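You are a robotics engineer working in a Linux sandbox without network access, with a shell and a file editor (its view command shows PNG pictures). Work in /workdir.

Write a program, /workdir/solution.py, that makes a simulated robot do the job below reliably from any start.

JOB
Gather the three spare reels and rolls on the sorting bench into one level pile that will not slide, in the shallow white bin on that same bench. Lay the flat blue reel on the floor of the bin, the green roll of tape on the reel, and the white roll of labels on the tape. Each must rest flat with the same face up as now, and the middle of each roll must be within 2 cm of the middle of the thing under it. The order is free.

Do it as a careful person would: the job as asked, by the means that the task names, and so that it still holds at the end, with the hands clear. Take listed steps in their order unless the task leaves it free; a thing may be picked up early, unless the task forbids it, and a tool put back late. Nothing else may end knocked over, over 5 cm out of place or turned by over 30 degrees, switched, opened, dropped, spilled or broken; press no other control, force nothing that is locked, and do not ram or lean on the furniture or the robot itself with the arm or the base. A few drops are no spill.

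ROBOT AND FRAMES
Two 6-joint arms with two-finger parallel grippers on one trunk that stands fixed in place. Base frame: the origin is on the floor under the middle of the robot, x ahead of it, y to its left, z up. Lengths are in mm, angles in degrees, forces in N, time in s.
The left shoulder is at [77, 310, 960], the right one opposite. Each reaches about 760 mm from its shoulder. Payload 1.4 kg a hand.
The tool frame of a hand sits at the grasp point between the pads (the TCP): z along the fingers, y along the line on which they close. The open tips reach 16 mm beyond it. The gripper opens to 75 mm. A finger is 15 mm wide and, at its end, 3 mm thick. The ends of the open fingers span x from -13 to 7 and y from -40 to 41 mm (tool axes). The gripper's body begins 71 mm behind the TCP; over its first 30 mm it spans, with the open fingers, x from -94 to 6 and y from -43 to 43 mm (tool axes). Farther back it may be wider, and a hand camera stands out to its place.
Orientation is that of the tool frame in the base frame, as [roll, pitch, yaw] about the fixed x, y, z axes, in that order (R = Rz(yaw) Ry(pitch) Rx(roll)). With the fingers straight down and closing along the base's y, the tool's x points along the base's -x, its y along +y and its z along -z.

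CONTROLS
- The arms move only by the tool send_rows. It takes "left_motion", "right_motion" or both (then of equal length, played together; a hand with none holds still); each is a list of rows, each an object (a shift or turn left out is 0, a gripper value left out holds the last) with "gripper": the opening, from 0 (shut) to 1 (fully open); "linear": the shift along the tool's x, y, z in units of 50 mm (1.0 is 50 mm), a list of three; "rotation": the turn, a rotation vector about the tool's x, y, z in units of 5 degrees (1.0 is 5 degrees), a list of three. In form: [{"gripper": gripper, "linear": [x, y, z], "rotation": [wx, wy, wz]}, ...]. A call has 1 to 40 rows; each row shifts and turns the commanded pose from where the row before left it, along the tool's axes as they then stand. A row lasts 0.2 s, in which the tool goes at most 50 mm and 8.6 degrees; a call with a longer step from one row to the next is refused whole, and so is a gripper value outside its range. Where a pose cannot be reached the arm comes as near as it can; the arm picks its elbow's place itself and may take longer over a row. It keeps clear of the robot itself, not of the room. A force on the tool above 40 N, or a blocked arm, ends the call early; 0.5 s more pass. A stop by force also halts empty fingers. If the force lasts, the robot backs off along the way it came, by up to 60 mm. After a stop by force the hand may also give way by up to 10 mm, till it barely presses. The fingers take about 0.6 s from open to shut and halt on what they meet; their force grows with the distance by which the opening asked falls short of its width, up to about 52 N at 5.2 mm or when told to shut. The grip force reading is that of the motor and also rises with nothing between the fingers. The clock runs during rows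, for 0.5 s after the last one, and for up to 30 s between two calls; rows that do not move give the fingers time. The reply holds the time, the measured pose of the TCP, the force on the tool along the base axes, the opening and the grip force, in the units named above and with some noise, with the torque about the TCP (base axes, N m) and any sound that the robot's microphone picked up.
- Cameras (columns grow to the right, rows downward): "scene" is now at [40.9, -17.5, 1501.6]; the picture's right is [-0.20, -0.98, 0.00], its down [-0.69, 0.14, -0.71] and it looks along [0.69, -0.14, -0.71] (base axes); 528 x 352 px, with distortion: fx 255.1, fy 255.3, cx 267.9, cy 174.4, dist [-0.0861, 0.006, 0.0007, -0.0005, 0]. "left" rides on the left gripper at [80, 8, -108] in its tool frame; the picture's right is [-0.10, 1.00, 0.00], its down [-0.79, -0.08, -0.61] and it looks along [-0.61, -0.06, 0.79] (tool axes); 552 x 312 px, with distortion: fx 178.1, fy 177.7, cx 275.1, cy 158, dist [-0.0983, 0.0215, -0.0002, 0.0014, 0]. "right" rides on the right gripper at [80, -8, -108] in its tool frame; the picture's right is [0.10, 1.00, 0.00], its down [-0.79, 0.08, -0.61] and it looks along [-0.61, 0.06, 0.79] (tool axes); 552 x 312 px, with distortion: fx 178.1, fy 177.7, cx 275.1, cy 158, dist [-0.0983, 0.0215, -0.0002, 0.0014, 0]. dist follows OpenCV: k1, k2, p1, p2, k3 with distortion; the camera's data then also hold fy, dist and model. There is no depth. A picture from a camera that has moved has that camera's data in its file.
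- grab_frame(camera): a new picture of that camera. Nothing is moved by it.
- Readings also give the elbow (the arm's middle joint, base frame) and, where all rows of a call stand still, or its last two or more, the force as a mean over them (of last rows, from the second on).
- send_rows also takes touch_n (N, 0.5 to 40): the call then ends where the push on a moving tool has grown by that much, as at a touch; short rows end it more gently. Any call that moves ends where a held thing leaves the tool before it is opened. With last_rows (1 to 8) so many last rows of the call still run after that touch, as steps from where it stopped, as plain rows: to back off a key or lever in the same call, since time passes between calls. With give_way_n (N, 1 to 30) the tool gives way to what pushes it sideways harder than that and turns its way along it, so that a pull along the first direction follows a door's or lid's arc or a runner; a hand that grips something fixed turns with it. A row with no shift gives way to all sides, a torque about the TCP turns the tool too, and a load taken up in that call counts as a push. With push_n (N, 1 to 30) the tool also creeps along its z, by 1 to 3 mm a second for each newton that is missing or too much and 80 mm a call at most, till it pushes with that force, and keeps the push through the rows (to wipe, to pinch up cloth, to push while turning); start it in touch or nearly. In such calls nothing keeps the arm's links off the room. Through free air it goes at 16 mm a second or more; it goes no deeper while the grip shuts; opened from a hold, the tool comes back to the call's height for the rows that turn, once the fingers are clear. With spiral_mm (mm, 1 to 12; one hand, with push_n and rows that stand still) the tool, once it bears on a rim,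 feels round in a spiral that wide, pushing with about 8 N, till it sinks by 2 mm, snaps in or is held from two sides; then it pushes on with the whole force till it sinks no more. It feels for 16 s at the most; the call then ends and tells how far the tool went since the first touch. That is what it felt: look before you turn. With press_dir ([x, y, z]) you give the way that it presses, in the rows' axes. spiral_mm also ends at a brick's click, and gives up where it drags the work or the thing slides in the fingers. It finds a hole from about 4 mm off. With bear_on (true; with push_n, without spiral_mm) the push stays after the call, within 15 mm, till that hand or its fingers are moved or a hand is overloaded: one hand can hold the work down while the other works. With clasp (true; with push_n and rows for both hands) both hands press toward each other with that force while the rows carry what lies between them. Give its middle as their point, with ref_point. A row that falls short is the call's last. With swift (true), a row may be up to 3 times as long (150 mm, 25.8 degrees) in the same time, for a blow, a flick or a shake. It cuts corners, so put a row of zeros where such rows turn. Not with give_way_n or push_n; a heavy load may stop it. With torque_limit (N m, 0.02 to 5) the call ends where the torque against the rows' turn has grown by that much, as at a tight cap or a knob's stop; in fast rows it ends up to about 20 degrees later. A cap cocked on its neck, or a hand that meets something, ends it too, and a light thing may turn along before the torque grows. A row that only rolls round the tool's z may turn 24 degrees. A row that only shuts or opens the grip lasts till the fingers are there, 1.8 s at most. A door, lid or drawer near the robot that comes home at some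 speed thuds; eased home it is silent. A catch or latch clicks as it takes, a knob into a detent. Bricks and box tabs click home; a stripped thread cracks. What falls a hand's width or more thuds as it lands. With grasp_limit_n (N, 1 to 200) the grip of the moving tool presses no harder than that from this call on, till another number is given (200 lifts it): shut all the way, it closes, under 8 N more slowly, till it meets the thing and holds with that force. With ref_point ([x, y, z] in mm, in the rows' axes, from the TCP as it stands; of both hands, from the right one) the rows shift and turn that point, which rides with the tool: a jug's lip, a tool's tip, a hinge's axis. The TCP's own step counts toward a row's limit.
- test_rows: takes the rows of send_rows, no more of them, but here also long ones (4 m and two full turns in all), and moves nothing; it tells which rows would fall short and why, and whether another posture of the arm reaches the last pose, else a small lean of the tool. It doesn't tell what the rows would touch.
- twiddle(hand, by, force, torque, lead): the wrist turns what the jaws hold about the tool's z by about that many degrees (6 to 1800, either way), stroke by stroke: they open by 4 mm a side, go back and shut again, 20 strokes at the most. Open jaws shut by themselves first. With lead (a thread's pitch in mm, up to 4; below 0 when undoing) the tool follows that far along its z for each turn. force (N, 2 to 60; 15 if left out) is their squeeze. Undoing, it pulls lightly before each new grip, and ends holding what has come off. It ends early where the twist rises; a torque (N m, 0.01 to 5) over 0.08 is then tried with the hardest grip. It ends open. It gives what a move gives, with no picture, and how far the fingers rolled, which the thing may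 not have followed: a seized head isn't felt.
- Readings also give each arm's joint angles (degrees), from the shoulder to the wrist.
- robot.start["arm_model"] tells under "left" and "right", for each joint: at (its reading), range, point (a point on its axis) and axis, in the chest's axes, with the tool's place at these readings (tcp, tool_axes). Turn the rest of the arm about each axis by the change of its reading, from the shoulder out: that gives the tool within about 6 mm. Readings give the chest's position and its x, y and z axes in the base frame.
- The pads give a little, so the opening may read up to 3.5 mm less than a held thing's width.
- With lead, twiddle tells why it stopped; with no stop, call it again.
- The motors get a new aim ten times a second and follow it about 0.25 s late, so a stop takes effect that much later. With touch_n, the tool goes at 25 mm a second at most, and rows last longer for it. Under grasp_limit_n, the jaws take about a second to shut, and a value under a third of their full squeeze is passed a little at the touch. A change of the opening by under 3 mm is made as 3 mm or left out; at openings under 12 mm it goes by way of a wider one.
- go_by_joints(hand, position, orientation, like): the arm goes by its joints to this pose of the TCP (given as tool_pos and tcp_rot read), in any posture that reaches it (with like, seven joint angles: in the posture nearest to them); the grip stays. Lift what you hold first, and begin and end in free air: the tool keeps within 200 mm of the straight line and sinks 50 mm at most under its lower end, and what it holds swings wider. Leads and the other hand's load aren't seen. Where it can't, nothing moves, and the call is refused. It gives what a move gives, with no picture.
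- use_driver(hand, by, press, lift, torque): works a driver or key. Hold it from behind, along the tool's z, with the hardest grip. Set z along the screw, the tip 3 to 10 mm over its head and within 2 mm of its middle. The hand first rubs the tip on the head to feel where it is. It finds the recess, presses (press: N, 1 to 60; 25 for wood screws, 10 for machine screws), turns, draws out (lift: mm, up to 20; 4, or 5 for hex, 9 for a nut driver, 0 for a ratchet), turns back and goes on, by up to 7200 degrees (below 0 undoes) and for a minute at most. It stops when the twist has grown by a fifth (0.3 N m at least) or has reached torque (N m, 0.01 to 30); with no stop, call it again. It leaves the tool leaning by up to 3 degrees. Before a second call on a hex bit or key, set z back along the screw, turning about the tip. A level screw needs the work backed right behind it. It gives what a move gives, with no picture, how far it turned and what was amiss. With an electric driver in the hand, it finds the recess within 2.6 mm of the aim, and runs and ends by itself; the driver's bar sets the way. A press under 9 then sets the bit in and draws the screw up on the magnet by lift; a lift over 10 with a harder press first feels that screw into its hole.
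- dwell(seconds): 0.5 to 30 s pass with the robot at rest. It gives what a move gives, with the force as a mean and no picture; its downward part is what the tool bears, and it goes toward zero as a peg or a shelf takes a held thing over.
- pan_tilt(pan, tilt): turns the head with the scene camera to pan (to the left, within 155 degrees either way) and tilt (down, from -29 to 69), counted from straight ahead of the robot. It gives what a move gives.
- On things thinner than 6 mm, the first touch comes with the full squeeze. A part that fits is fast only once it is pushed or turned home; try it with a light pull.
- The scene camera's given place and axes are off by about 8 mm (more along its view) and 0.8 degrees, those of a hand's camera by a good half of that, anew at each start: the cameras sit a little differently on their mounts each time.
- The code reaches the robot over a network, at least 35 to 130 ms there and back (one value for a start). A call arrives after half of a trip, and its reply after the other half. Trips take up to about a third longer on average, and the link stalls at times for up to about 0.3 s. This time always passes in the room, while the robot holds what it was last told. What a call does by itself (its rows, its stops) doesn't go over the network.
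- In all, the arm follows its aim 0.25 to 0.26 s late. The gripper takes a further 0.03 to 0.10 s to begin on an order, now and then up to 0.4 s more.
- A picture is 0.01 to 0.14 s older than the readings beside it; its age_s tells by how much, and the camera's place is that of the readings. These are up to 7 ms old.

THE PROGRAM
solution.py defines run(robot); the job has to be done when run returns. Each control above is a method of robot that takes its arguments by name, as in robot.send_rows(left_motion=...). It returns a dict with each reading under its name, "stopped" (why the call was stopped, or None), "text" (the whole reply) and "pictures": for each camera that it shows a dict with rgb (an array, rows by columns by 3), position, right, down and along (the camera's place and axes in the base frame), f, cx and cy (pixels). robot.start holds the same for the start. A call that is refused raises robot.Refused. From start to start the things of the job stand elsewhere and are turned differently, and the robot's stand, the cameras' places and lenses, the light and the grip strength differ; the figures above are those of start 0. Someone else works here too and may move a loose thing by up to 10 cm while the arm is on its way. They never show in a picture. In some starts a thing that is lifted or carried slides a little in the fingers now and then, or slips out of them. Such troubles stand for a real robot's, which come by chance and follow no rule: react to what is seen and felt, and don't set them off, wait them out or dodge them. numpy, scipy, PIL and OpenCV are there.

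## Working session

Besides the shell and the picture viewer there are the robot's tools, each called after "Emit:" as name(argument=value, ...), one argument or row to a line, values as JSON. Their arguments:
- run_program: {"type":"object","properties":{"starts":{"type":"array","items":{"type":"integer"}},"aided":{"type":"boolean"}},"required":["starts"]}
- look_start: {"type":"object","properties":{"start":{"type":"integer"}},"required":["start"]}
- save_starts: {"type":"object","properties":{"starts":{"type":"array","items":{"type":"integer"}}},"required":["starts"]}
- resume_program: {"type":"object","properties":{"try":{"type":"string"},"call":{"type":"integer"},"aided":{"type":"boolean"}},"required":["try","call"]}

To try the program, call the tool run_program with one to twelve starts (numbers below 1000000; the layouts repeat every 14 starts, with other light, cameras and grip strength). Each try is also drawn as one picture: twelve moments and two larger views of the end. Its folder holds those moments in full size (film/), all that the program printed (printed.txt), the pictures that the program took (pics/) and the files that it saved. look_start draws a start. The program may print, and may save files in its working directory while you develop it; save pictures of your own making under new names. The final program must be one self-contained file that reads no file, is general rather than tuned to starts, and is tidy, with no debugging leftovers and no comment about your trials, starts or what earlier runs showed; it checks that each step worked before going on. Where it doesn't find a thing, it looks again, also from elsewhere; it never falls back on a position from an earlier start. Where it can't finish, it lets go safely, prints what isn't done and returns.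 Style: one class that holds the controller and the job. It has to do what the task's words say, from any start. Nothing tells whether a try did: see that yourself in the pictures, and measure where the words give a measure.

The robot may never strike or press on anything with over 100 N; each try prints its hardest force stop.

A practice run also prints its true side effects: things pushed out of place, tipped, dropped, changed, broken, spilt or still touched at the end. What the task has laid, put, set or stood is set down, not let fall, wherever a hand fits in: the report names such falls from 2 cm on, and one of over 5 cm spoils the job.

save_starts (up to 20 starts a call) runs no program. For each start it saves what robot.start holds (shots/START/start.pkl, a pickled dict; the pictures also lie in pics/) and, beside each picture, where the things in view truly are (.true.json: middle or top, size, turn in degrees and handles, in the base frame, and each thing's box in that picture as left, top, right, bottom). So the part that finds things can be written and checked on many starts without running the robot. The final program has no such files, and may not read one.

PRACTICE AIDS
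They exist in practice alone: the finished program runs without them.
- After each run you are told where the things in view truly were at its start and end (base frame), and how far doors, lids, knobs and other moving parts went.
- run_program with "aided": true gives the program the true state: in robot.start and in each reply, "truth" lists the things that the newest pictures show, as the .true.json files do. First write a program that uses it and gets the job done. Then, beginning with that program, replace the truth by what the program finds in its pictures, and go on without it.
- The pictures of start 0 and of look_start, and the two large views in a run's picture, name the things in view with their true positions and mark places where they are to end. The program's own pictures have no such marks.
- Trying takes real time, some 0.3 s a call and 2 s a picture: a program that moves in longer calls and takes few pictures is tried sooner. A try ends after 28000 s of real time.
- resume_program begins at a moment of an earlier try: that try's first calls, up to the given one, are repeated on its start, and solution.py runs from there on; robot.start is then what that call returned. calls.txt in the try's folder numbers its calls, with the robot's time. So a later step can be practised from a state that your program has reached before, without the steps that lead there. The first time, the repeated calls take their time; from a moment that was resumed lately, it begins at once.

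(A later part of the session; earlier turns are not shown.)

```bash
cd /workdir; cmp solution.py dev/final_v8.py && echo same; wc -l solution.py; cat dev/build.sh; cat dev/part1.py
```

```text
same
1087 solution.py
#!/bin/bash
cd /workdir
if [ "$1" = final ]; then cat dev/part1.py dev/part2.py > solution.py; else cat dev/part1.py dev/part2.py dev/tail.py > solution.py; fi
cat dev/part1.py dev/part2.py > dev/sol.py
python3 -c "import ast;ast.parse(open('solution.py').read())"
"""Pile the blue reel, the green tape and the white label roll in the white bin.

The head camera maps the bench. Every grasp and every set-down is then steered by the
hand's own camera, which is first calibrated on the fingers that it sees.
Lengths are in mm, angles in degrees.
"""
from functools import partial
from itertools import product
from types import SimpleNamespace

import cv2
import numpy as np
from scipy.spatial.transform import Rotation

UP = np.array([0.0, 0.0, 1.0])
BENCH = 820.0
TALL = 135.0  # the height of the boxes on the bench
LAYERS = (0.0, 20.0, 28.0, 36.0, 45.0)  # the heights between which the lower fixtures are mapped
BLUR = 3.0  # how much of a dark thing's border looks like mat to the head
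MAP_LOW, MAP_HIGH, MAP_STEP = np.array([200.0, -700.0]), np.array([950.0, 700.0]), 2.0

# waist: the radius at half height, whose edges show in views flatter than waist_slope.
# grip: how far below the top the fingertips reach. run_up: how far short of the thing the fingers come down.
# colours: of the top, the waist and the foot. face: the radii between which the top has its colour.
# rings: inner edges of coloured rings on the top. likeness: the least quality of a fit from afar.
THINGS = {
    "reel": SimpleNamespace(
        name="blue reel", radius=35.0, height=22.0, waist=31.0, waist_slope=0.45, grip=17.5, run_up=22.0,
        colours=("blue", "wire", "blue"), face=(14, 30), rings=[(10.4, "blue")], likeness=0.44),
    "tape": SimpleNamespace(
        name="green tape", radius=31.0, height=19.0, waist=31.0, waist_slope=2.0, grip=14.5, run_up=8.0,
        colours=("lime", "lime", "green"), face=(23, 28), rings=[(20.5, "lime"), (16.6, "cream")], likeness=0.25),
    "labels": SimpleNamespace(
        name="white label roll", radius=30.0, height=45.0, waist=26.0, waist_slope=2.0, grip=21.0, run_up=8.0,
        colours=("white", "white", "white"), face=(14, 26), rings=[(10.4, "white")], likeness=0.65),
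}
ORDER = ("reel", "tape", "labels")
BIN = SimpleNamespace(half=np.array([103.5, 73.5]), height=50.0, lip=4.5, wall=7.0, floor=3.0)

ARM_AXIS = {"left": np.array([60.0, 300.0]), "right": np.array([60.0, -300.0])}
SIDE = {"left": 1.0, "right": -1.0}
OTHER = {"left": "right", "right": "left"}
OPENING = 75.0
SQUEEZE = 25.0
PINCH, TIP, CAMERA_EDGE = np.array([[0.0, 0.0, 12.0], [7.0, 0.0, 16.0], [90.0, 0.0, -100.0]])  # in the tool frame
EASY_STRETCH, FULL_STRETCH = 496.0, 506.0  # from the shoulder to the wrist
CREEP = 3.0  # how far the soft arm slides outward as it sets a thing down
TILTS = range(15, 56, 5)  # of the fingers, from straight down
SWINGS = sorted(range(-105, 106, 15), key=abs)  # of the hand's heading, from the arm's own

HEAD_SPREAD, HAND_SPREAD = [10, 10, 1, 0.5, 0.5, 0.1], [15, 15, 12, 5, 5, 0.1]  # see fit_outline
MOST_ROUNDS, MOST_MOVES = 12, 8  # surveys in all, and moves after each


# ---------------------------------------------------------------- geometry

def unit(vector):
    return vector / np.linalg.norm(vector, axis=-1, keepdims=True)


def turn(vector):
    """Rotation matrix of a rotation vector in degrees."""
    return Rotation.from_rotvec(vector, degrees=True).as_matrix()


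def turn_between(start, end):
    """The smallest rotation that takes one direction to another."""
    return Rotation.align_vectors([end], [start])[0].as_matrix()


def angle_between(a, b):
    return float(np.degrees(np.arccos(np.clip(unit(a) @ unit(b), -1, 1))))


def ahead(heading):
    """The level direction of a heading."""
    return np.array([np.cos(np.radians(heading)), np.sin(np.radians(heading)), 0.0])


def attitude(heading, tilt):
    """Tool axes that close level, with the fingers tilted from straight down toward a heading."""
    return turn(heading * UP) @ turn([0, -tilt, 0]) @ np.diag([-1.0, 1.0, -1.0])


def heading_frame(axes):
    """The level directions along and across a tool's heading, and up, as rows."""
    return np.array([np.cross(axes[:, 1], UP), axes[:, 1], UP])


def to_polar(hand, point):
    """Bearing, distance and height of a point about an arm's first joint."""
    x, y = point[:2] - ARM_AXIS[hand]
    return np.array([np.degrees(np.arctan2(y, x)), np.hypot(x, y), point[2]])


def from_polar(hand, bearing, distance, height):
    return np.append(ARM_AXIS[hand], height) + distance * ahead(bearing)


def stretch(hand, position, axes):
    """How far the wrist is from the shoulder in a pose; infinite where the wrist cannot bend to it."""
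    upper, fore, elbow_offset = 264.0, 252.3, 13.8
    bearing, distance, height = to_polar(hand, position - 166.4 * axes[:, 2] - 44.0 * axes[:, 0])
    link = unit(np.array([axes[:, 2] @ ahead(bearing), axes[2, 2]]))
    wrist = np.array([distance - 20.0, height - 960.0]) - 74.0 * link
    span = np.linalg.norm(wrist)
    if not 150 < span < upper + fore:
        return np.inf
    fore_slope = np.arctan2(wrist[1], wrist[0]) - np.arccos((fore**2 + span**2 - upper**2) / (2 * fore * span))
    bend = np.degrees(fore_slope - np.arctan2(link[1], link[0])) - elbow_offset
    return span if abs(bend) < 78 else np.inf


def sweep(hand, start, end, step):
    """Poses from one (position, axes) to another, swung about the arm's first joint."""
    a, b = to_polar(hand, start[0]), to_polar(hand, end[0])
    first, last = turn(-a[0] * UP) @ start[1], turn(-b[0] * UP) @ end[1]
    twist = Rotation.from_matrix(first.T @ last).as_rotvec(degrees=True)
    length = np.linalg.norm((b - a) * [np.radians(max(a[1], b[1])), 1, 1])
    count = int(np.ceil(max(length / step, (np.linalg.norm(twist) + abs(b[0] - a[0])) / 6, 1e-3)))
    poses = []
    for part in np.arange(1, count + 1) / count:
        polar = a + part * (b - a)
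        poses.append((from_polar(hand, *polar), turn(polar[0] * UP) @ first @ turn(part * twist)))
    return poses


def finger_points(gap, side):
    """Points on one finger's inner and outer faces, in the tool frame."""
    sections = ((16, 3), (4, 5), (-12, 8), (-26, 13), (-45, 19), (-65, 25))
    return np.array([(x, side * (gap / 2 + y), z) for z, thick in sections for y in (0, thick)
                     for x in np.linspace(7, 0.74 * (z - 13) - 7, 3)])


def hand_points(gap):
    """Points on the fingers, the gripper's body and its camera, in the tool frame."""
    body = [(x, y, z) for x in (6, -44, -94) for y in (-45, -15, 15, 45) for z in (-71, -101)]
    wrist = [(-44 + 35 * x, 35 * y, z) for x, y, _ in map(ahead, range(0, 360, 60)) for z in (-140, -190)]
    stalk = [(x, y, -112) for x in (25, 45, 65) for y in (-12, 12)]
    camera = [(x, y, z) for x, z in ((70, -114), (90, -100), (103, -118)) for y in (-20, 0, 20)]
    return np.vstack([finger_points(gap, 1), finger_points(gap, -1), body, wrist, stalk, camera])


def rim_points(kind):
    """Points round a thing's top and foot, from the middle of its top."""
    thing = THINGS[kind]
    return np.array([thing.radius * ahead(angle) - z * UP for angle in range(0, 360, 30) for z in (0, thing.height)])


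def grasp_position(kind, top, axes, short=0.0):
    """Where the TCP stands to pinch a thing's sides, with the tips and the camera clear of what it rests on."""
    thing = THINGS[kind]
    depth = min(thing.grip, thing.height - 10 + (axes @ (CAMERA_EDGE - TIP))[2])
    return top + ((axes @ (PINCH - TIP))[2] - depth) * UP - axes @ PINCH - short * heading_frame(axes)[0]


def strain(room, span):
    """The cost of a pose that leaves little room round the hand or stretches the arm far."""
    return (max(22 - room, 0) / 4) ** 2 + (max(span - EASY_STRETCH + 8, 0) / 7) ** 2


def least(grasps):
    """The cost of the cheapest grasp; high if there is none."""
    return min((cost for cost, _ in grasps.values()), default=100.0)


def apart(a, b):
    """Level distance between points."""
    return np.linalg.norm((a - b)[..., :2], axis=-1)


# ---------------------------------------------------------------- pictures

def ramp(value, zero, one):
    return np.clip((value - zero) / (one - zero), 0, 1).astype(np.float32)


def make_view(picture):
    """A picture with its camera and with colour maps, taken relative to the bench's green mat."""
    rgb = picture["rgb"].astype(np.float32)
    soft = cv2.GaussianBlur(rgb, (0, 0), 0.8)
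    log = np.log(soft + 10)
    tones = np.dstack([log[..., 0] - log[..., 1], log[..., 2] - log[..., 1], log[..., 1]])
    red, blue, _ = np.moveaxis(tones, -1, 0)
    mat = (red < -0.35) & (-0.6 < blue) & (blue < -0.08) & (blue > red + 0.1)
    red, blue, light = np.moveaxis(tones - (np.median(tones[mat], 0) if mat.sum() > 500 else [-0.6, -0.26, 4.7]), -1, 0)
    maps = {
        "mat": ramp(red, 0.35, 0.2) * ramp(np.abs(blue), 0.3, 0.18) * ramp(light, -1.0, -0.75),
        "blue": ramp(blue - 0.5 * red, 0.22, 0.65),
        "lime": ramp(0.7 * red - 1.3 * blue, 0.12, 0.26) * ramp(red, 0.45, 0.2),
        "white": ramp(red, 0.2, 0.4) * ramp(np.abs(blue - 0.26), 0.42, 0.25) * ramp(light, -0.3, 0.15)
        * ramp(red - blue, 0.72, 0.55),
        "cream": ramp(red, 0.25, 0.55) * ramp(blue, 0.25, 0.1) * ramp(light, -1.1, -0.4),
        "brown": ramp(red - blue, 0.6, 0.8) * ramp(red, 0.5, 0.7),
        "black": ramp(light, -0.25, -0.6) * ramp(blue, 0.9, 0.6),
        "bright": soft.mean(-1),
    }
    maps["wire"] = np.maximum(maps["brown"], ramp(red, 0.25, 0.5) * ramp(blue, 0.55, 0.35) * ramp(light, -0.4, -0.8))
    maps["green"] = 0.6 * ramp(red, 0.35, 0.2) * ramp(blue, 0.45, 0.2) + 0.4 * maps["lime"]
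    return SimpleNamespace(rgb=rgb, maps=maps, shown=np.ones(rgb.shape[:2], np.float32),
                           origin=np.array(picture["position"], float),
                           axes=np.array([picture["right"], picture["down"], picture["along"]], float),
                           focal=np.array([picture["f"], picture.get("fy", picture["f"])]),
                           middle=np.array([picture["cx"], picture["cy"]]), dist=picture.get("dist", np.zeros(5)))


def project(view, points):
    local = (points - view.origin) @ view.axes.T
    depth = np.maximum(local[..., 2], 1.0)
    x, y = local[..., 0] / depth, local[..., 1] / depth
    k1, k2, p1, p2, k3 = view.dist
    r2 = np.minimum(x * x + y * y, 5.0)
    gain = 1 + r2 * (k1 + r2 * (k2 + r2 * k3))
    bent = np.stack([x * gain + 2 * p1 * x * y + p2 * (r2 + 2 * x * x),
                     y * gain + 2 * p2 * x * y + p1 * (r2 + 2 * y * y)], -1)
    return np.clip(bent * view.focal + view.middle, -2000, 2000)


def sample(image, pixels):
    pixels = pixels.astype(np.float32)
    return cv2.remap(image, pixels[..., 0], pixels[..., 1], cv2.INTER_LINEAR)


def hide(view, points):
    """Mark the part of the picture that a body in front of the camera covers."""
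    hull = cv2.convexHull(np.round(project(view, points)).astype(np.int32))
    cv2.fillConvexPoly(view.shown, hull, 0)
    cv2.polylines(view.shown, [hull], True, 0, 4)


def level_grid(low, high, height, step=MAP_STEP):
    """A grid of points at one height, between two corners."""
    x, y = np.meshgrid(np.arange(low[0], high[0], step), np.arange(low[1], high[1], step), indexing="ij")
    return np.dstack([x, y, np.full_like(x, height)])


def mean_under(image, mask):
    return cv2.filter2D(image, -1, mask.astype(np.float32) / mask.sum())


def peaks(points, scores, spacing, count):
    """The best-scored points, some distance apart."""
    found = []
    while len(found) < count and len(points):
        found.append(points[scores.argmax()])
        far = np.linalg.norm(points - found[-1], axis=1) > spacing
        points, scores = points[far], scores[far]
    return found


def spot_round(view, kind, low, high, top, count):
    """The likeliest middles of a thing's top face at a given height."""
    thing, border = THINGS[kind], 24
    grid = level_grid(low - border * MAP_STEP, high + border * MAP_STEP, top)
    pixels = project(view, grid)
    colour, bright = sample(view.maps[thing.colours[0]], pixels), sample(view.maps["bright"], pixels)
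    radius = np.hypot(*np.mgrid[-border:border + 1, -border:border + 1]) * MAP_STEP
    face = mean_under(colour, (radius >= thing.face[0]) & (radius <= thing.face[1]))
    beyond = mean_under(colour, np.abs(radius - thing.radius - 9) < 3)
    hub = mean_under(bright, radius < 6) / (mean_under(bright, (radius > 14) & (radius < 26)) + 1)
    hollow = np.maximum(ramp(hub, 0.95, 0.6), ramp(mean_under(colour, radius < 8), 0.6, 0.2))
    score = ramp(face, 0.3, 0.8) * hollow * (1 - 0.7 * beyond)
    likely = np.pad(score[border:-border, border:-border] > 0.1, border)
    return peaks(grid[likely], score[likely], 25.0, count)


def spot_bin(view, middle, leeway, yaws):
    """The likeliest middle and yaw of the white bin's rim, from its silhouette near a guessed middle."""
    step, border = 4.0, 60
    grid = level_grid(middle - leeway - border * step, middle + leeway + border * step, middle[2], step)
    pixels = project(view, grid)
    contrast = sample((view.maps["white"] - 0.5) * view.shown, pixels)
    eye = view.origin - middle
    best = (-1.0, None, None)
    for yaw in yaws:
        rim = bin_corners(BIN.half, 0.0) @ turn(yaw * UP).T
        foot = bin_corners(BIN.half - BIN.lip, -BIN.height) @ turn(yaw * UP).T
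        foot = eye + (foot - eye) * eye[2] / (eye[2] + BIN.height)
        hull = cv2.convexHull(np.round(np.vstack([rim, foot])[:, 1::-1] / step + border).astype(np.int32))
        shape = cv2.fillConvexPoly(np.zeros((2 * border + 1,) * 2, np.uint8), hull, 1)
        band = np.ones((9, 9), np.uint8)
        inside, outside = shape - cv2.erode(shape, band), cv2.dilate(shape, band) - shape
        score = (mean_under(contrast, inside) - mean_under(contrast, outside))[border:-border, border:-border]
        cell = np.unravel_index(score.argmax(), score.shape)
        if score[cell] > best[0]:
            best = (score[cell], grid[border:-border, border:-border][cell], yaw)
    return best[1:]


def bin_corners(half, z):
    return np.array([[x * half[0], y * half[1], z] for x, y in ((1, 1), (1, -1), (-1, -1), (-1, 1))])


def round_outline(kind, eye):
    """The edges of a thing that an eye in the thing's frame sees: (points, along, outward, colour)."""
    thing = THINGS[kind]
    facing, distance = np.arctan2(eye[1], eye[0]), np.hypot(eye[0], eye[1])
    limit = np.arccos(min(thing.radius / distance, 0.9))
    near, far = np.linspace(0.15 - limit, limit - 0.15, 16), np.linspace(limit, 2 * np.pi - limit, 26)

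    def arc(radius, z, angles, rise, colour, sign=1):
        out = np.column_stack([np.cos(facing + angles), np.sin(facing + angles), 0 * angles])
        return radius * out + z * UP, np.cross(UP, out), sign * out + rise * UP, colour

    top, waist, foot = thing.colours
    edges = [arc(thing.radius, 0, far if eye[2] > 0 else near, 1, top),
             arc(thing.radius, -thing.height, near if eye[2] > -thing.height else far, -1, foot)]
    if waist != top:
        edges.append(arc(thing.radius, -1.5, near, -1, top))
    if eye[2] < thing.waist_slope * (distance - thing.radius):
        for sign in (1, -1):
            out = np.tile(ahead(np.degrees(facing + sign * np.arccos(thing.waist / distance))), (4, 1))
            points = thing.waist * out - np.linspace(0.35, 0.65, 4)[:, None] * thing.height * UP
            edges.append((points, np.tile(UP, (4, 1)), out, waist))
    if eye[2] > 0.25 * distance:
        edges += [arc(radius, 0, np.linspace(0, 2 * np.pi, 20, endpoint=False), 0, colour, -1)
                  for radius, colour in thing.rings]
    return edges


def bin_outline(eye):
    """The bin's silhouette: the foot of the walls that face the eye and the rim of the others."""
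    edges = []
    for axis, sign in ((0, 1), (0, -1), (1, 1), (1, -1)):
        out, along = sign * np.eye(3)[axis], np.eye(3)[1 - axis]
        foot_shows = (eye @ out - BIN.half[axis]) * BIN.height > BIN.lip * eye[2]
        half, z = (BIN.half - BIN.lip, -BIN.height) if foot_shows else (BIN.half, 0.0)
        points = half[axis] * out + z * UP + np.linspace(-0.9, 0.9, 20)[:, None] * half[1 - axis] * along
        edges.append((points, np.tile(along, (20, 1)), np.tile(out, (20, 1)), "white"))
    return edges


def finger_outline(gap, _eye):
    """The inner and outer edges of both fingers as the hand's camera sees them, in the tool frame."""
    z = np.linspace(10, -24, 14)
    inner = np.column_stack([np.interp(z, [-26, -2, 13], [-35.5, -19.8, -6.9]), 0 * z + gap / 2 + 0.4, z])
    outer = np.column_stack([0 * z + 6.5, gap / 2 + np.interp(z, [-24, -12, 10], [12.2, 7.4, 3.5]), z])
    edges = []
    for side in (1, -1):
        for line, out in ((inner, -side), (outer, side)):
            points = line * [1, side, 1]
            edges.append((points, unit(np.gradient(points, axis=0)), np.tile([0.0, out, 0.0], (len(z), 1)), "black"))
    return edges


def find_edges(view, pixels, normals, colour, width):
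    """How far along each normal an edge lies that has the colour inside it, and how sure that is (0 to 1)."""
    steps = np.arange(-width - 2, width + 2.01, 0.5)
    probes = pixels[:, None] + steps[:, None] * normals[:, None]
    aside = normals[:, None, ::-1] * [1, -1]
    rgb = sum(sample(view.rgb, probes + k * aside) for k in (-1, 0, 1)) / 3
    slope = np.linalg.norm(rgb[:, 4:] - rgb[:, :-4], axis=-1)
    slope = (slope[:, :-2] + 2 * slope[:, 1:-1] + slope[:, 2:]) / 4
    before, at, after = slope[:, :-2], slope[:, 1:-1], slope[:, 2:]
    member = sample(view.maps[colour], probes)
    inside, drop, steps = member[:, :-8], member[:, :-8] - member[:, 8:], steps[4:-4]
    sure = np.where(drop > 0.25, 1.0, 0.5 * (inside > 0.5) * (at > 12)) * (at > 7) * (at >= np.maximum(before, after))
    score = sure * np.sqrt(at) * (0.3 + drop) * np.exp(-0.5 * (steps / width) ** 2)
    best = (np.arange(len(pixels)), score.argmax(1))
    fraction = 0.25 * (before - after)[best] / np.minimum((before - 2 * at + after)[best], -1e-6)
    return steps[best[1]] + np.clip(fraction, -0.25, 0.25), sure[best]


def fit_outline(view, outline, centre, axes, spread, slack=8.0):
    """Fit a body's pose to the picture's edges.

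    spread is the doubt in the given pose (three shifts, three turns) and slack how far off, in mm,
    an edge is looked for. The result's quality is the share of the outline that lies on an edge.
    """
    state, prior = np.zeros(6), np.diag(1 / np.square(spread, dtype=float))
    size = np.array(view.rgb.shape[1::-1])
    widest = slack * view.focal[0] / np.linalg.norm(centre - view.origin)

    def pixels_of(points, at):
        return project(view, centre + at[:3] + points @ (turn(at[3:]) @ axes).T)

    for width in (max(widest, 3), max(0.6 * widest, 2.5), max(0.3 * widest, 2.5), 2, 2):
        edges = outline((view.origin - centre - state[:3]) @ turn(state[3:]) @ axes)
        points, along, outward = (np.vstack([edge[i] for edge in edges]) for i in range(3))
        colours = np.concatenate([[edge[3]] * len(edge[0]) for edge in edges])
        pixels = pixels_of(points, state)
        normals = unit((pixels_of(points + 0.2 * along, state) - pixels)[:, ::-1] * [1, -1] + 1e-9)
        normals[np.sum(normals * (pixels_of(points + 0.2 * outward, state) - pixels), 1) < 0] *= -1
        offsets, found = np.zeros((2, len(points)))
        for colour in set(colours):
            rows = colours == colour
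            offsets[rows], found[rows] = find_edges(view, pixels[rows], normals[rows], colour, width)
        shown = np.all((pixels > 5) & (pixels < size - 6), 1) & (sample(view.shown, pixels[None])[0] > 0.5)
        found *= shown & np.all((pixels > width + 3) & (pixels < size - width - 4), 1)
        slopes = np.column_stack([np.sum((pixels_of(points, state + 0.1 * nudge) - pixels) * normals, 1) / 0.1
                                  for nudge in np.eye(6)])
        change = np.zeros(6)
        for scale in np.maximum(0.5, width * 0.7 ** np.arange(7)):
            weights = 2 * found / (1 + ((offsets - slopes @ change) / scale) ** 2) ** 2
            stiffness = slopes.T @ (slopes * weights[:, None]) + prior
            change = np.linalg.solve(stiffness, slopes.T @ (weights * offsets) - prior @ state)
        state = state + change
    good = found * (np.abs(offsets - slopes @ change) < 1.0)
    return SimpleNamespace(centre=centre + state[:3], axes=turn(state[3:]) @ axes,
                           quality=good.sum() / max(shown.sum(), 0.6 * len(good)))


def scan_outline(view, edges, points, count):
    """Those of many points where an unturned outline lies best on the picture's edges."""
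    support = np.zeros(len(points))
    for line, _, outward, colour in edges:
        pixels, typical = project(view, points[:, None] + line[::2]), points.mean(0) + line[::2]
        across = 2 * unit(project(view, typical + outward[::2]) - project(view, typical))
        inside, outside = (sample(view.maps[colour], pixels + way) for way in (-across, across))
        contrast = np.linalg.norm(sample(view.rgb, pixels - across) - sample(view.rgb, pixels + across), axis=-1)
        support += np.sum(sample(view.shown, pixels) * (inside - outside + inside * ramp(contrast, 8, 40)), 1)
    return peaks(points, support, 7.0, count)


def find_near(view, kind, top, leeway):
    """The best fit of a thing that lies about flat, within some distance of an expected top."""
    outline, size = partial(round_outline, kind), leeway // 10 * 10 + 20
    lattice = np.mgrid[-size:size + 1:2.5, -size:size + 1:2.5, -size:size + 1:10].reshape(3, -1).T
    shifts = lattice @ turn_between(UP, top - view.origin).T
    points = top + shifts[(apart(shifts, 0) <= leeway + 5) & (np.abs(shifts[:, 2]) <= 16)]
    fits = [fit_outline(view, outline, point, np.eye(3), HAND_SPREAD, 3.0)
            for point in scan_outline(view, outline(view.origin - top), points, 4)]
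    return max(fits, key=lambda fit: fit.quality - angle_between(fit.axes[:, 2], UP) / 100)


def find_held(view, kind, top, axes):
    """The best fit of a held thing, which may have slid down in the fingers."""
    fits = [fit_outline(view, partial(round_outline, kind), top - drop * UP, axes, [4, 4, 4, 4, 4, 0.1], 5.0)
            for drop in (0, 5, 10, 15)]
    return max(fits, key=lambda fit: fit.quality - np.linalg.norm(fit.centre - top) / 150)


def find_far(view, kind, low, high, height, spread):
    """Good fits of a thing whose top is at a given height, anywhere in a level window."""
    outline = partial(round_outline, kind)
    fits = [fit_outline(view, outline, point, np.eye(3), spread)
            for point in spot_round(view, kind, low, high, height, 5)]
    fits = [fit_outline(view, outline, fit.centre, fit.axes, spread, 4.0) for fit in fits]
    return [fit for fit in fits if fit.quality > THINGS[kind].likeness]


def find_bin(view):
    """The pose of the white bin's rim in a view of the whole bench, or None."""
    grid = level_grid(MAP_LOW, MAP_HIGH, BENCH + BIN.height, 4.0)
    white = cv2.blur(sample(view.maps["white"], project(view, grid)), (33, 33))
    middle, yaw = spot_bin(view, grid[np.unravel_index(white.argmax(), white.shape)], 130.0, range(0, 180, 5))
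    fit = fit_outline(view, bin_outline, middle, turn(yaw * UP), [15, 15, 3, 0.3, 0.3, 4], 10.0)
    return fit if fit.quality > 0.45 else None


def find_fingers(view, gap):
    """Fit the open fingers in a view that is given in the tool frame."""
    points, _, outward = (np.vstack([edge[i] for edge in finger_outline(gap, None)]) for i in range(3))
    shifts = np.mgrid[-12:13:2, -12:13:2, -16:17:4].reshape(3, -1).T.astype(float)
    inside, outside = (sample(view.maps["black"], project(view, points + way * outward + shifts[:, None]))
                       for way in (-1.5, 1.5))
    shift = shifts[(inside - outside).mean(1).argmax()]
    return fit_outline(view, partial(finger_outline, gap), shift, np.eye(3), [6, 6, 8, 0.01, 0.01, 0.01], 3.0)


def bin_points(pose):
    """The corners of the bin's rim and foot."""
    return pose.centre + np.vstack([bin_corners(BIN.half, 0.0), bin_corners(BIN.half, -BIN.height)]) @ pose.axes.T


def beyond_rim(pose, points):
    """Level distance of points outside the bin's outer edge, negative within it."""
    excess = np.abs((points - pose.centre) @ pose.axes)[..., :2] - BIN.half
    return np.linalg.norm(np.maximum(excess, 0), axis=-1) + np.minimum(excess.max(-1), 0)


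def map_fixtures(view):
    """Distance maps of the bench's edge and of the tall and low things on it, but for what the view hides.

    A low thing ends, at the latest, at the height where the mat shows behind it.
    """
    def seen(image, height):
        return sample(image, project(view, level_grid(MAP_LOW, MAP_HIGH, BENCH + height))) > 0.5

    def tidy(mask, size):
        return cv2.morphologyEx(mask.astype(np.uint8), cv2.MORPH_OPEN, np.ones((size, size), np.uint8))

    def distance_to(mask):
        return cv2.distanceTransform((mask == 0).astype(np.uint8), cv2.DIST_L2, 5) * MAP_STEP

    def filled(mask):
        for contour in cv2.findContours(mask, cv2.RETR_EXTERNAL, cv2.CHAIN_APPROX_SIMPLE)[0]:
            cv2.fillConvexPoly(mask, cv2.convexHull(contour), 1)
        return mask

    mat = tidy(seen(view.maps["mat"], 0), 15)
    bench = cv2.fillConvexPoly(np.zeros_like(mat), cv2.convexHull(cv2.findNonZero(mat)), 1)
    covered = 1 - view.maps["mat"]
    boxes = np.maximum(view.maps["blue"], view.maps["brown"])
    boxes = cv2.morphologyEx(boxes, cv2.MORPH_CLOSE, np.ones((9, 9), np.uint8))
    tall = filled(tidy(bench & seen(covered * view.shown, 0) & seen(boxes, 50) & seen(boxes, 100), 9))
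    low = tidy(bench & seen(covered * view.shown, 0) & seen(covered * view.shown, 15), 7)
    layers = [(distance_to(low & seen(covered, foot)) - BLUR, top) for foot, top in zip(LAYERS, LAYERS[1:])]
    return SimpleNamespace(edge=distance_to(bench == 0), tall=[(distance_to(tall), TALL)], low=layers)


def map_cells(points):
    """Indices of points in the maps of the bench."""
    cells = np.round((np.clip(points[..., :2], MAP_LOW, MAP_HIGH - MAP_STEP) - MAP_LOW) / MAP_STEP).astype(int)
    return cells[..., 0], cells[..., 1]
```

```bash
cd /workdir; sed -n 1,420p dev/part2.py
```

```text
class Piler:
    """The controller and the job.

    Places on the bench are kept in the head camera's frame; drift[hand] turns them into that hand's frame.
    A step that fails raises RuntimeError, after which the bench is surveyed anew.
    """

    def __init__(self, robot):
        self.robot = robot
        self.reading = robot.start
        self.sag = {hand: np.eye(3) for hand in SIDE}  # the tool's true axes in those that are read
        self.mount = {hand: np.zeros(3) for hand in SIDE}  # the hand camera's offset from its given place
        self.drift = {hand: np.zeros(3) for hand in SIDE}
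        self.overview = None  # the head's last view of the bench
        self.fixtures = None
        self.bin = None
        self.site = np.zeros(3)  # of the pile, from the bin's middle
        self.tops = {}  # the middle of each thing's top
        self.pile = []
        self.load = None  # what a hand holds, and how

    # ------------------------------------------------------------ moving

    def read_axes(self, hand):
        return Rotation.from_euler("xyz", self.reading[hand + "_tcp_rot"], degrees=True).as_matrix()

    def pose(self, hand):
        """The TCP's position and the tool's true axes."""
        return np.array(self.reading[hand + "_tool_pos"]), self.read_axes(hand) @ self.sag[hand]

    def stretch(self, hand, position, axes):
        return stretch(hand, position, axes @ self.sag[hand].T)

    def within_reach(self, hand, position, axes):
        """The pose, drawn toward the arm as far as is needed to reach it with a bent elbow."""
        bearing, distance, height = to_polar(hand, position)
        for nearer in np.arange(distance, 200, -4.0):
            point = from_polar(hand, bearing, nearer, height)
            if self.stretch(hand, point, axes) < EASY_STRETCH:
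                return point, axes
        return position, axes

    def gap(self, hand):
        return self.reading[hand + "_finger_gap"]

    def bears(self, hand):
        """Whether the hand presses down on something, by more than the joints' friction can feign."""
        return self.reading[hand + "_contact_force"][2] > 11

    def send(self, hand, rows, **options):
        """Play rows, and check that they ran through and that the load is still held."""
        self.reading = self.robot.send_rows(**{hand + "_motion": rows}, **options)
        stop, load = self.reading["stopped"] or "", self.load
        if load and ("left the tool" in stop or self.gap(load.hand) < 2 * THINGS[load.kind].radius - 16):
            self.load = None
            raise RuntimeError(f"the {THINGS[load.kind].name} slipped out of the fingers")
        if stop:
            raise RuntimeError(f"the {hand} arm was stopped: {stop}")

    def move(self, hand, *goals, step=30.0):
        """Go through poses. The rows start from the measured pose, so each move takes out the last one's error."""
        rows, (position, axes), sag = [], self.pose(hand), self.sag[hand]
        for goal in goals:
            for next_position, next_axes in sweep(hand, (position, axes), goal, step):
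                rotation = Rotation.from_matrix(sag @ axes.T @ next_axes @ sag.T).as_rotvec(degrees=True)
                rows.append({"linear": (sag @ axes.T @ (next_position - position) / 50).tolist(),
                             "rotation": (rotation / 5).tolist()})
                position, axes = next_position, next_axes
        rows.append({"linear": [0, 0, 0]})
        for first in range(0, len(rows), 40):
            self.send(hand, rows[first:first + 40])

    def settle(self, hand, position, axes, tolerance, step=15.0):
        """Move until the pose reads within a tolerance along, across and above the tool's heading."""
        for _ in range(5):
            self.move(hand, (position, axes), step=step)
            if self.bears(hand) or np.all(np.abs(heading_frame(axes) @ (self.pose(hand)[0] - position)) <= tolerance):
                return

    def rise(self, hand, height):
        """Go up till the TCP reads about as high as asked."""
        position, axes = self.pose(hand)
        for _ in range(4):
            if self.pose(hand)[0][2] < height - 6:
                self.move(hand, self.within_reach(hand, np.append(position[:2], height), axes), step=20.0)

    def lower(self, hand, position, axes):
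        """Sink toward a pose till the hand is held up. Returns how high above the pose it rests.

        The joints' friction also stalls the hand, so a stall that comes early has to stand a deeper command.
        """
        self.settle(hand, position + 16 * UP, axes, (3.5, 3.5, 7))
        height, press, sinking = self.pose(hand)[0][2] - position[2], 0.0, False
        while height > -30 and press < (3 if sinking and height < 10 else 14):
            self.move(hand, (self.pose(hand)[0] - 5 * UP, self.pose(hand)[1]))
            sunk = position[2] + height - self.pose(hand)[0][2]
            height -= sunk
            press, sinking = (press + 5 - sunk, sinking) if sunk < 1.5 else (0.0, True)
        if press > 7:
            self.move(hand, (self.pose(hand)[0] + (press - 3) * UP, self.pose(hand)[1]))
        return height

    def travel(self, hand, position, axes):
        """Go up, across and down, no higher than it takes to clear everything on the way."""
        start, start_axes = self.pose(hand)
        body = hand_points(OPENING)
        if self.load:
            body = np.vstack([body, self.load.centre + rim_points(self.load.kind) @ self.load.axes.T])
        for height in np.arange(min(start[2], position[2]), 1080, 8.0):
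            first, last = (self.within_reach(hand, np.append(point[:2], max(point[2], height)), frame)
                           for point, frame in ((start, start_axes), (position, axes)))
            way = [first] + sweep(hand, first, last, 15.0)
            points = np.vstack([point - self.drift[hand] + body @ frame.T for point, frame in way])
            if points[:, 2].min() > BENCH + 24 and self.clearance(points, self.tops) > 22:
                break
        self.rise(hand, first[0][2])
        self.move(hand, last, self.within_reach(hand, position, axes), step=25.0 if self.load else 40.0)

    def release(self, hand):
        self.load = None
        self.send(hand, [{"gripper": 1.0}, {}])

    def park(self, hand):
        """Take a hand up and aside, out of the head camera's view."""
        bearing = 70 * SIDE[hand]
        goal = from_polar(hand, bearing, 270.0, 1040.0)
        if np.linalg.norm(self.pose(hand)[0] - goal) > 30:
            self.rise(hand, 1010.0)
            self.move(hand, (goal, attitude(bearing, 20)), step=40.0)

    # ------------------------------------------------------------ seeing

    def hand_view(self, hand, calibrate=False):
        """A hand's picture, placed by the fingers in it and by the tool's true axes."""
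        view = make_view(self.robot.grab_frame(camera=hand)["pictures"][hand])
        position, axes = self.pose(hand)
        as_read = self.read_axes(hand)
        view.origin, view.axes = (view.origin - position) @ as_read, view.axes @ as_read
        if calibrate:
            fingers = find_fingers(view, self.gap(hand))
            if fingers.quality > 0.6:
                self.mount[hand] = -fingers.centre
        view.origin = view.origin + self.mount[hand]
        for side in (1, -1):
            hide(view, finger_points(self.gap(hand), side))
        view.origin, view.axes = position + axes @ view.origin, view.axes @ axes.T
        return view

    def level_by(self, hand, view, fit):
        """Learn the arm's sag from something that lies level, right the view, and return where the thing then is."""
        position, axes = self.pose(hand)
        righting = turn_between(fit.axes[:, 2], UP)
        self.sag[hand] = self.read_axes(hand).T @ righting @ axes
        view.origin, view.axes = position + righting @ (view.origin - position), view.axes @ righting.T
        return position + righting @ (fit.centre - position)

    def sight(self, hand, view, kind, top, leeway):
        """Find a thing that lies flat about an expected top, in the hand's frame."""
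        fit = find_near(view, kind, top, leeway)
        if fit.quality < 0.45:
            raise RuntimeError(f"the {THINGS[kind].name} is not where it was")
        if angle_between(fit.axes[:, 2], UP) > 9:
            raise RuntimeError(f"the {THINGS[kind].name} does not lie flat")
        return self.level_by(hand, view, fit)

    def track(self, hand, kind, top):
        """Measure again, from close by, a thing that was just sighted. In the bin a wall may hide it."""
        view = self.hand_view(hand)
        fit = fit_outline(view, partial(round_outline, kind), top, np.eye(3), [4, 4, 4, 1, 1, 0.1], 6.0)
        if fit.quality < 0.2 and not self.in_bin(top):
            raise RuntimeError(f"the {THINGS[kind].name} has moved")
        return self.level_by(hand, view, fit) if fit.quality > 0.45 else top

    def measure_load(self, view):
        """Find how the held thing sits in the fingers now, and mark what it hides."""
        load = self.load
        position, axes = self.pose(load.hand)
        fit = find_held(view, load.kind, position + axes @ load.centre, axes @ load.axes)
        if fit.quality > 0.5:
            load.centre, load.axes = (fit.centre - position) @ axes, axes.T @ fit.axes
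        hide(view, position + (load.centre + rim_points(load.kind) @ load.axes.T) @ axes.T)

    def align_to_bin(self, hand, view):
        """Take the hand's drift from the bin's outline in its view. Returns whether the bin shows well enough."""
        yaw = np.degrees(np.arctan2(self.bin.axes[1, 0], self.bin.axes[0, 0]))
        middle = np.append(self.bin.centre[:2], BENCH + BIN.height)
        expected = middle + self.drift[hand]
        guesses = [(expected, yaw), spot_bin(view, expected, 40.0, yaw + np.array([-4, 0, 4]))]
        fits = [fit_outline(view, bin_outline, point, turn(angle * UP), [15, 15, 6, 1.5, 1.5, 4], 14.0)
                for point, angle in guesses]
        fit = max(fits, key=lambda fit: fit.quality - apart(fit.centre, expected) / 200)
        if fit.quality > 0.7:
            self.drift[hand] = fit.centre - middle
        return fit.quality > 0.7

    def sight_goal(self, hand, view, kind):
        """Where the held thing's top is to come in the pile, in the hand's frame."""
        expected = self.goal(kind) + self.drift[hand]
        if self.pile:
            rise, under = THINGS[kind].height * UP, self.tops[self.pile[-1]]
            goal = self.sight(hand, view, self.pile[-1], expected - rise, 45.0) + rise
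            self.drift[hand] = goal - rise - under
            self.align_to_bin(hand, view)
            under[:2] = (goal - self.drift[hand])[:2]
        elif self.align_to_bin(hand, view):
            goal = self.goal(kind) + self.drift[hand]
        else:
            raise RuntimeError("the white bin is not where it was")
        if apart(goal, expected) > 30:
            self.drift[hand] = np.zeros(3)
            raise RuntimeError("the white bin has moved")
        return goal

    def survey(self):
        """Find the bin, the pile, the loose things and whatever else stands on the bench."""
        for pan, tilt in ((0, 52), (20, 48), (-20, 56)):
            self.reading = self.robot.pan_tilt(pan=pan, tilt=tilt)
            view = make_view(self.robot.grab_frame(camera="scene")["pictures"]["scene"])
            found = find_bin(view)
            if found:
                self.take_stock(view, found)
                if len(self.tops) == len(ORDER):
                    return
        if self.bin is None:
            raise RuntimeError("the white bin is not to be seen")

    def take_stock(self, view, found):
        """Note all that a view of the head shows, in which the bin was found."""
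        self.tops = {kind: self.tops[kind] + (found.centre - self.bin.centre) * [1, 1, 0] for kind in self.pile}
        self.bin = found
        while self.pile and self.shows_loose(view, self.pile[-1]):
            del self.tops[self.pile.pop()]
        for kind in self.missing():
            self.locate(view, kind, HEAD_SPREAD)
        hide(view, bin_points(self.bin))
        for kind, top in self.tops.items():
            hide(view, top + rim_points(kind))
        self.overview, self.fixtures = view, map_fixtures(view)

    def shows_loose(self, view, kind):
        """Whether a thing of the pile is gone from its place and lies elsewhere."""
        top = self.tops[kind]
        return (not find_far(view, kind, top - 25, top + 25, top[2], HEAD_SPREAD)
                and bool(find_far(view, kind, MAP_LOW, MAP_HIGH, BENCH + THINGS[kind].height, HEAD_SPREAD)))

    def locate(self, view, kind, spread):
        """Note where a loose thing lies: on the pile, on the bin's floor or on the bench."""
        goal = self.goal(kind)
        fits = find_far(view, kind, goal - 30, goal + 30, goal[2], spread)
        fits = fits or find_far(view, kind, MAP_LOW, MAP_HIGH, BENCH + THINGS[kind].height, spread)
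        if fits:
            self.tops[kind] = self.resting(kind, max(fits, key=lambda fit: fit.quality).centre)

    def search(self, kind):
        """Look with the hands' cameras for a thing that the head does not see."""
        for hand, inward in product(SIDE, (0, 25, 50)):
            bearing = -SIDE[hand] * inward
            self.park(OTHER[hand])
            self.travel(hand, from_polar(hand, bearing, 430.0, 1010.0), attitude(bearing, 15))
            self.locate(self.hand_view(hand, calibrate=True), kind, HAND_SPREAD)
            if kind in self.tops:
                hide(self.overview, self.tops[kind] + rim_points(kind) * [1.9, 1.9, 1])
                self.fixtures.low = map_fixtures(self.overview).low
                return
        raise RuntimeError(f"the {THINGS[kind].name} is not to be seen")

    # ------------------------------------------------------------ planning

    def in_bin(self, point):
        return beyond_rim(self.bin, point) < 0

    def resting(self, kind, point):
        """The top of a thing that stands at a point: on the pile, on the bin's floor or on the bench."""
        if self.pile and apart(point, self.tops[self.pile[-1]]) < 35:
            return np.append(point[:2], self.tops[self.pile[-1]][2] + THINGS[kind].height)
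        return np.append(point[:2], BENCH + THINGS[kind].height + BIN.floor * self.in_bin(point))

    def clearance(self, points, tops):
        """Least distance from points to the fixtures, the bin's walls and the given things."""
        cells = map_cells(points)
        solids = [(distance[cells], BENCH + height) for distance, height in self.fixtures.tall + self.fixtures.low]
        solids += [(np.abs(beyond_rim(self.bin, points) + BIN.wall / 2) - BIN.wall / 2, BENCH + BIN.height)]
        solids += [(apart(points, top) - THINGS[kind].radius, top[2]) for kind, top in tops.items()]
        return min(np.hypot(np.maximum(beside, 0), np.maximum(points[:, 2] - height, 0)).min()
                   for beside, height in solids)

    def neighbours(self, kind, top):
        """The other things that rise above the foot of one."""
        foot = top[2] - THINGS[kind].height
        return {other: at for other, at in self.tops.items() if other != kind and at[2] > foot + 8}

    def grasps(self, kind, top, run_up=0.0):
        """The cheapest way to hold a thing at a place for each hand and tilt: {(hand, tilt): (cost, heading)}."""
        body, others, best = hand_points(OPENING), self.neighbours(kind, top), {}
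        rise = max(BENCH + BIN.height + 20 + THINGS[kind].height - top[2], 20) if self.in_bin(top) else 0
        for hand, tilt, swing in product(SIDE, TILTS, SWINGS):
            cost = 0.5 * (tilt / 15) ** 2 + (swing / 30) ** 2
            if cost >= best.get((hand, tilt), (np.inf,))[0]:
                continue
            heading = to_polar(hand, top + self.drift[hand])[0] + swing
            axes = attitude(heading, tilt)
            position = grasp_position(kind, top, axes)
            span = max(self.stretch(hand, position + self.drift[hand] + shift, axes)
                       for shift in (0, rise * (UP - ahead(heading) / 6)))
            if span > FULL_STRETCH:
                continue
            points = position + body @ axes.T
            room = self.clearance(np.vstack([points, points - run_up * ahead(heading)]), others)
            cost += strain(room, span)
            if room > 4 and cost < best.get((hand, tilt), (np.inf,))[0]:
                best[hand, tilt] = (cost, heading)
        return best

    def site_cost(self, point, first):
        """How hard it is to build the pile at a point of the bin's floor, from a given thing on."""
        heights = BENCH + BIN.floor + np.cumsum([THINGS[kind].height for kind in ORDER])
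        return sum(least(self.grasps(kind, np.append(point[:2], z))) for kind, z in list(zip(ORDER, heights))[first:])

    def choose_site(self):
        """Choose where the pile is to stand: in the bin's middle, unless the hands get there badly."""
        if self.site_cost(self.bin.centre, 0) < 20:
            self.site = np.zeros(3)
        else:
            self.site = min((self.bin.axes @ [x, y, 0] for x in (0, -35, 35) for y in (0, -14, 14)),
                            key=lambda site: self.site_cost(self.bin.centre + site, 0) + np.linalg.norm(site) / 8)

    def goal(self, kind):
        """Where a thing's top is to be in the pile."""
        return self.resting(kind, self.tops[self.pile[-1]] if self.pile else self.bin.centre + self.site)

    def in_place(self, kind, top):
        """Whether a thing lies true on the pile; the first may lie anywhere in the bin where it can be built on."""
        goal = self.goal(kind)
        if abs(top[2] - goal[2]) > 10:
            return False
        return apart(top, goal) < 13 or not self.pile and self.in_bin(top) and self.site_cost(top, 1) < 60

    def free_spots(self, kind):
        """Places on the bench, between the arms, where a thing can be put down for a while."""
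        grid = level_grid((360, -240), (620, 260), BENCH + THINGS[kind].height, 40.0).reshape(-1, 3)
        return [top for top in grid if self.fixtures.edge[map_cells(top)] > 70 and not self.in_bin(top)
                and self.clearance(top + rim_points(kind), self.neighbours(kind, top)) > 30]

    def pinches(self, kind):
        """Ways to pinch a far thing short of its middle."""
        top, body, ways = self.tops[kind], hand_points(OPENING), []
        for hand, swing, tilt, short in product(SIDE, range(-60, 61, 5), TILTS[-4:], range(3, 16, 3)):
            heading = to_polar(hand, top + self.drift[hand])[0] + swing
            axes = attitude(heading, tilt)
            position = grasp_position(kind, top, axes, short)
            span, points = self.stretch(hand, position + self.drift[hand], axes), position + body @ axes.T
            if span < FULL_STRETCH + 5 and self.clearance(points, self.neighbours(kind, top)) > 4:
                ways.append(SimpleNamespace(cost=(short / 5) ** 2 + (swing / 30) ** 2, hand=hand, tilt=tilt,
                                            take=heading, short=short, span=span, points=points))
        return ways

    def draws(self, kind):
        """Plans that draw a thing over the bench to where it can be lifted."""
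        top, pinches, plans = self.tops[kind], self.pinches(kind), []
        others = self.neighbours(kind, top)
        for course, length in product(range(-90, 91, 15), (45, 65, 90)):
            track = np.linspace(-15, -length, 6)[:, None, None] * ahead(course)
            end = top + track[-1, 0]
            if self.fixtures.edge[map_cells(end)] < 50:
                continue
            onward = least(self.grasps(kind, end, THINGS[kind].run_up))
            for pinch in (pinch for pinch in pinches if abs(course - pinch.take) < 40):
                room = self.clearance(np.vstack(track + np.vstack([pinch.points, top + rim_points(kind)])), others)
                if room > 9:
                    cost = pinch.cost + strain(room, pinch.span) + ((course - pinch.take) / 25) ** 2 + onward
                    plans.append(SimpleNamespace(cost=cost, hand=pinch.hand, tilt=pinch.tilt, take=pinch.take,
                                                 short=pinch.short, top=end))
        return plans

    def plan(self, kind):
        """A thing's next move, if it has one: to the pile, or first to a spot from where it gets there more easily."""
        def carries(source, target, top, further=0.0):
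            return [SimpleNamespace(cost=source[key][0] + target[key][0] + further, hand=key[0], tilt=key[1],
                                    take=source[key][1], short=0, put=target[key][1], top=top, last=not further)
                    for key in source if key in target]

        run_up = THINGS[kind].run_up
        here, there = self.grasps(kind, self.tops[kind], run_up), self.grasps(kind, self.goal(kind))
        plans = carries(here, there, self.goal(kind))
        if here and min((plan.cost for plan in plans), default=np.inf) > 12:
            for top in self.free_spots(kind):
                between = self.grasps(kind, top, run_up)
                onward = [plan.cost for plan in carries(between, there, top)]
                if onward:
                    plans += carries(here, between, top, min(onward) + 4 + apart(top, self.tops[kind]) / 200)
        if there and not plans:
            plans = self.draws(kind)
        return min(plans, key=lambda plan: plan.cost, default=None)

    # ------------------------------------------------------------ handling

    def look_from_above(self, hand, kind, top, heading, tilt):
        """Go to where the hand's camera sees a thing whole. Returns the view and its top in the hand's frame."""
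        axes = attitude(heading, tilt)
        position = grasp_position(kind, top, axes) + (65 + tilt) * UP - tilt * ahead(heading)
        while self.clearance(position - self.drift[hand] + hand_points(OPENING) @ axes.T, self.tops) < 12:
            position = position + 10 * UP
        self.travel(hand, position, axes)
        view = self.hand_view(hand, calibrate=True)
        return view, self.sight(hand, view, kind, top, 45.0)

    def approach(self, kind):
        """Plan a move and look at the thing with the hand that is to take it; with no plan, with the nearer hand."""
        plan = self.plan(kind)
        for _ in range(3):
            if plan:
                hand, heading, tilt = plan.hand, plan.take, plan.tilt
            else:
                hand = min(SIDE, key=lambda hand: apart(ARM_AXIS[hand], self.tops[kind][:2]))
                heading, tilt = to_polar(hand, self.tops[kind])[0], 45
            self.park(OTHER[hand])
            _, top = self.look_from_above(hand, kind, self.tops[kind] + self.drift[hand], heading, tilt)
            if apart(top, self.tops[kind]) < 30:
```

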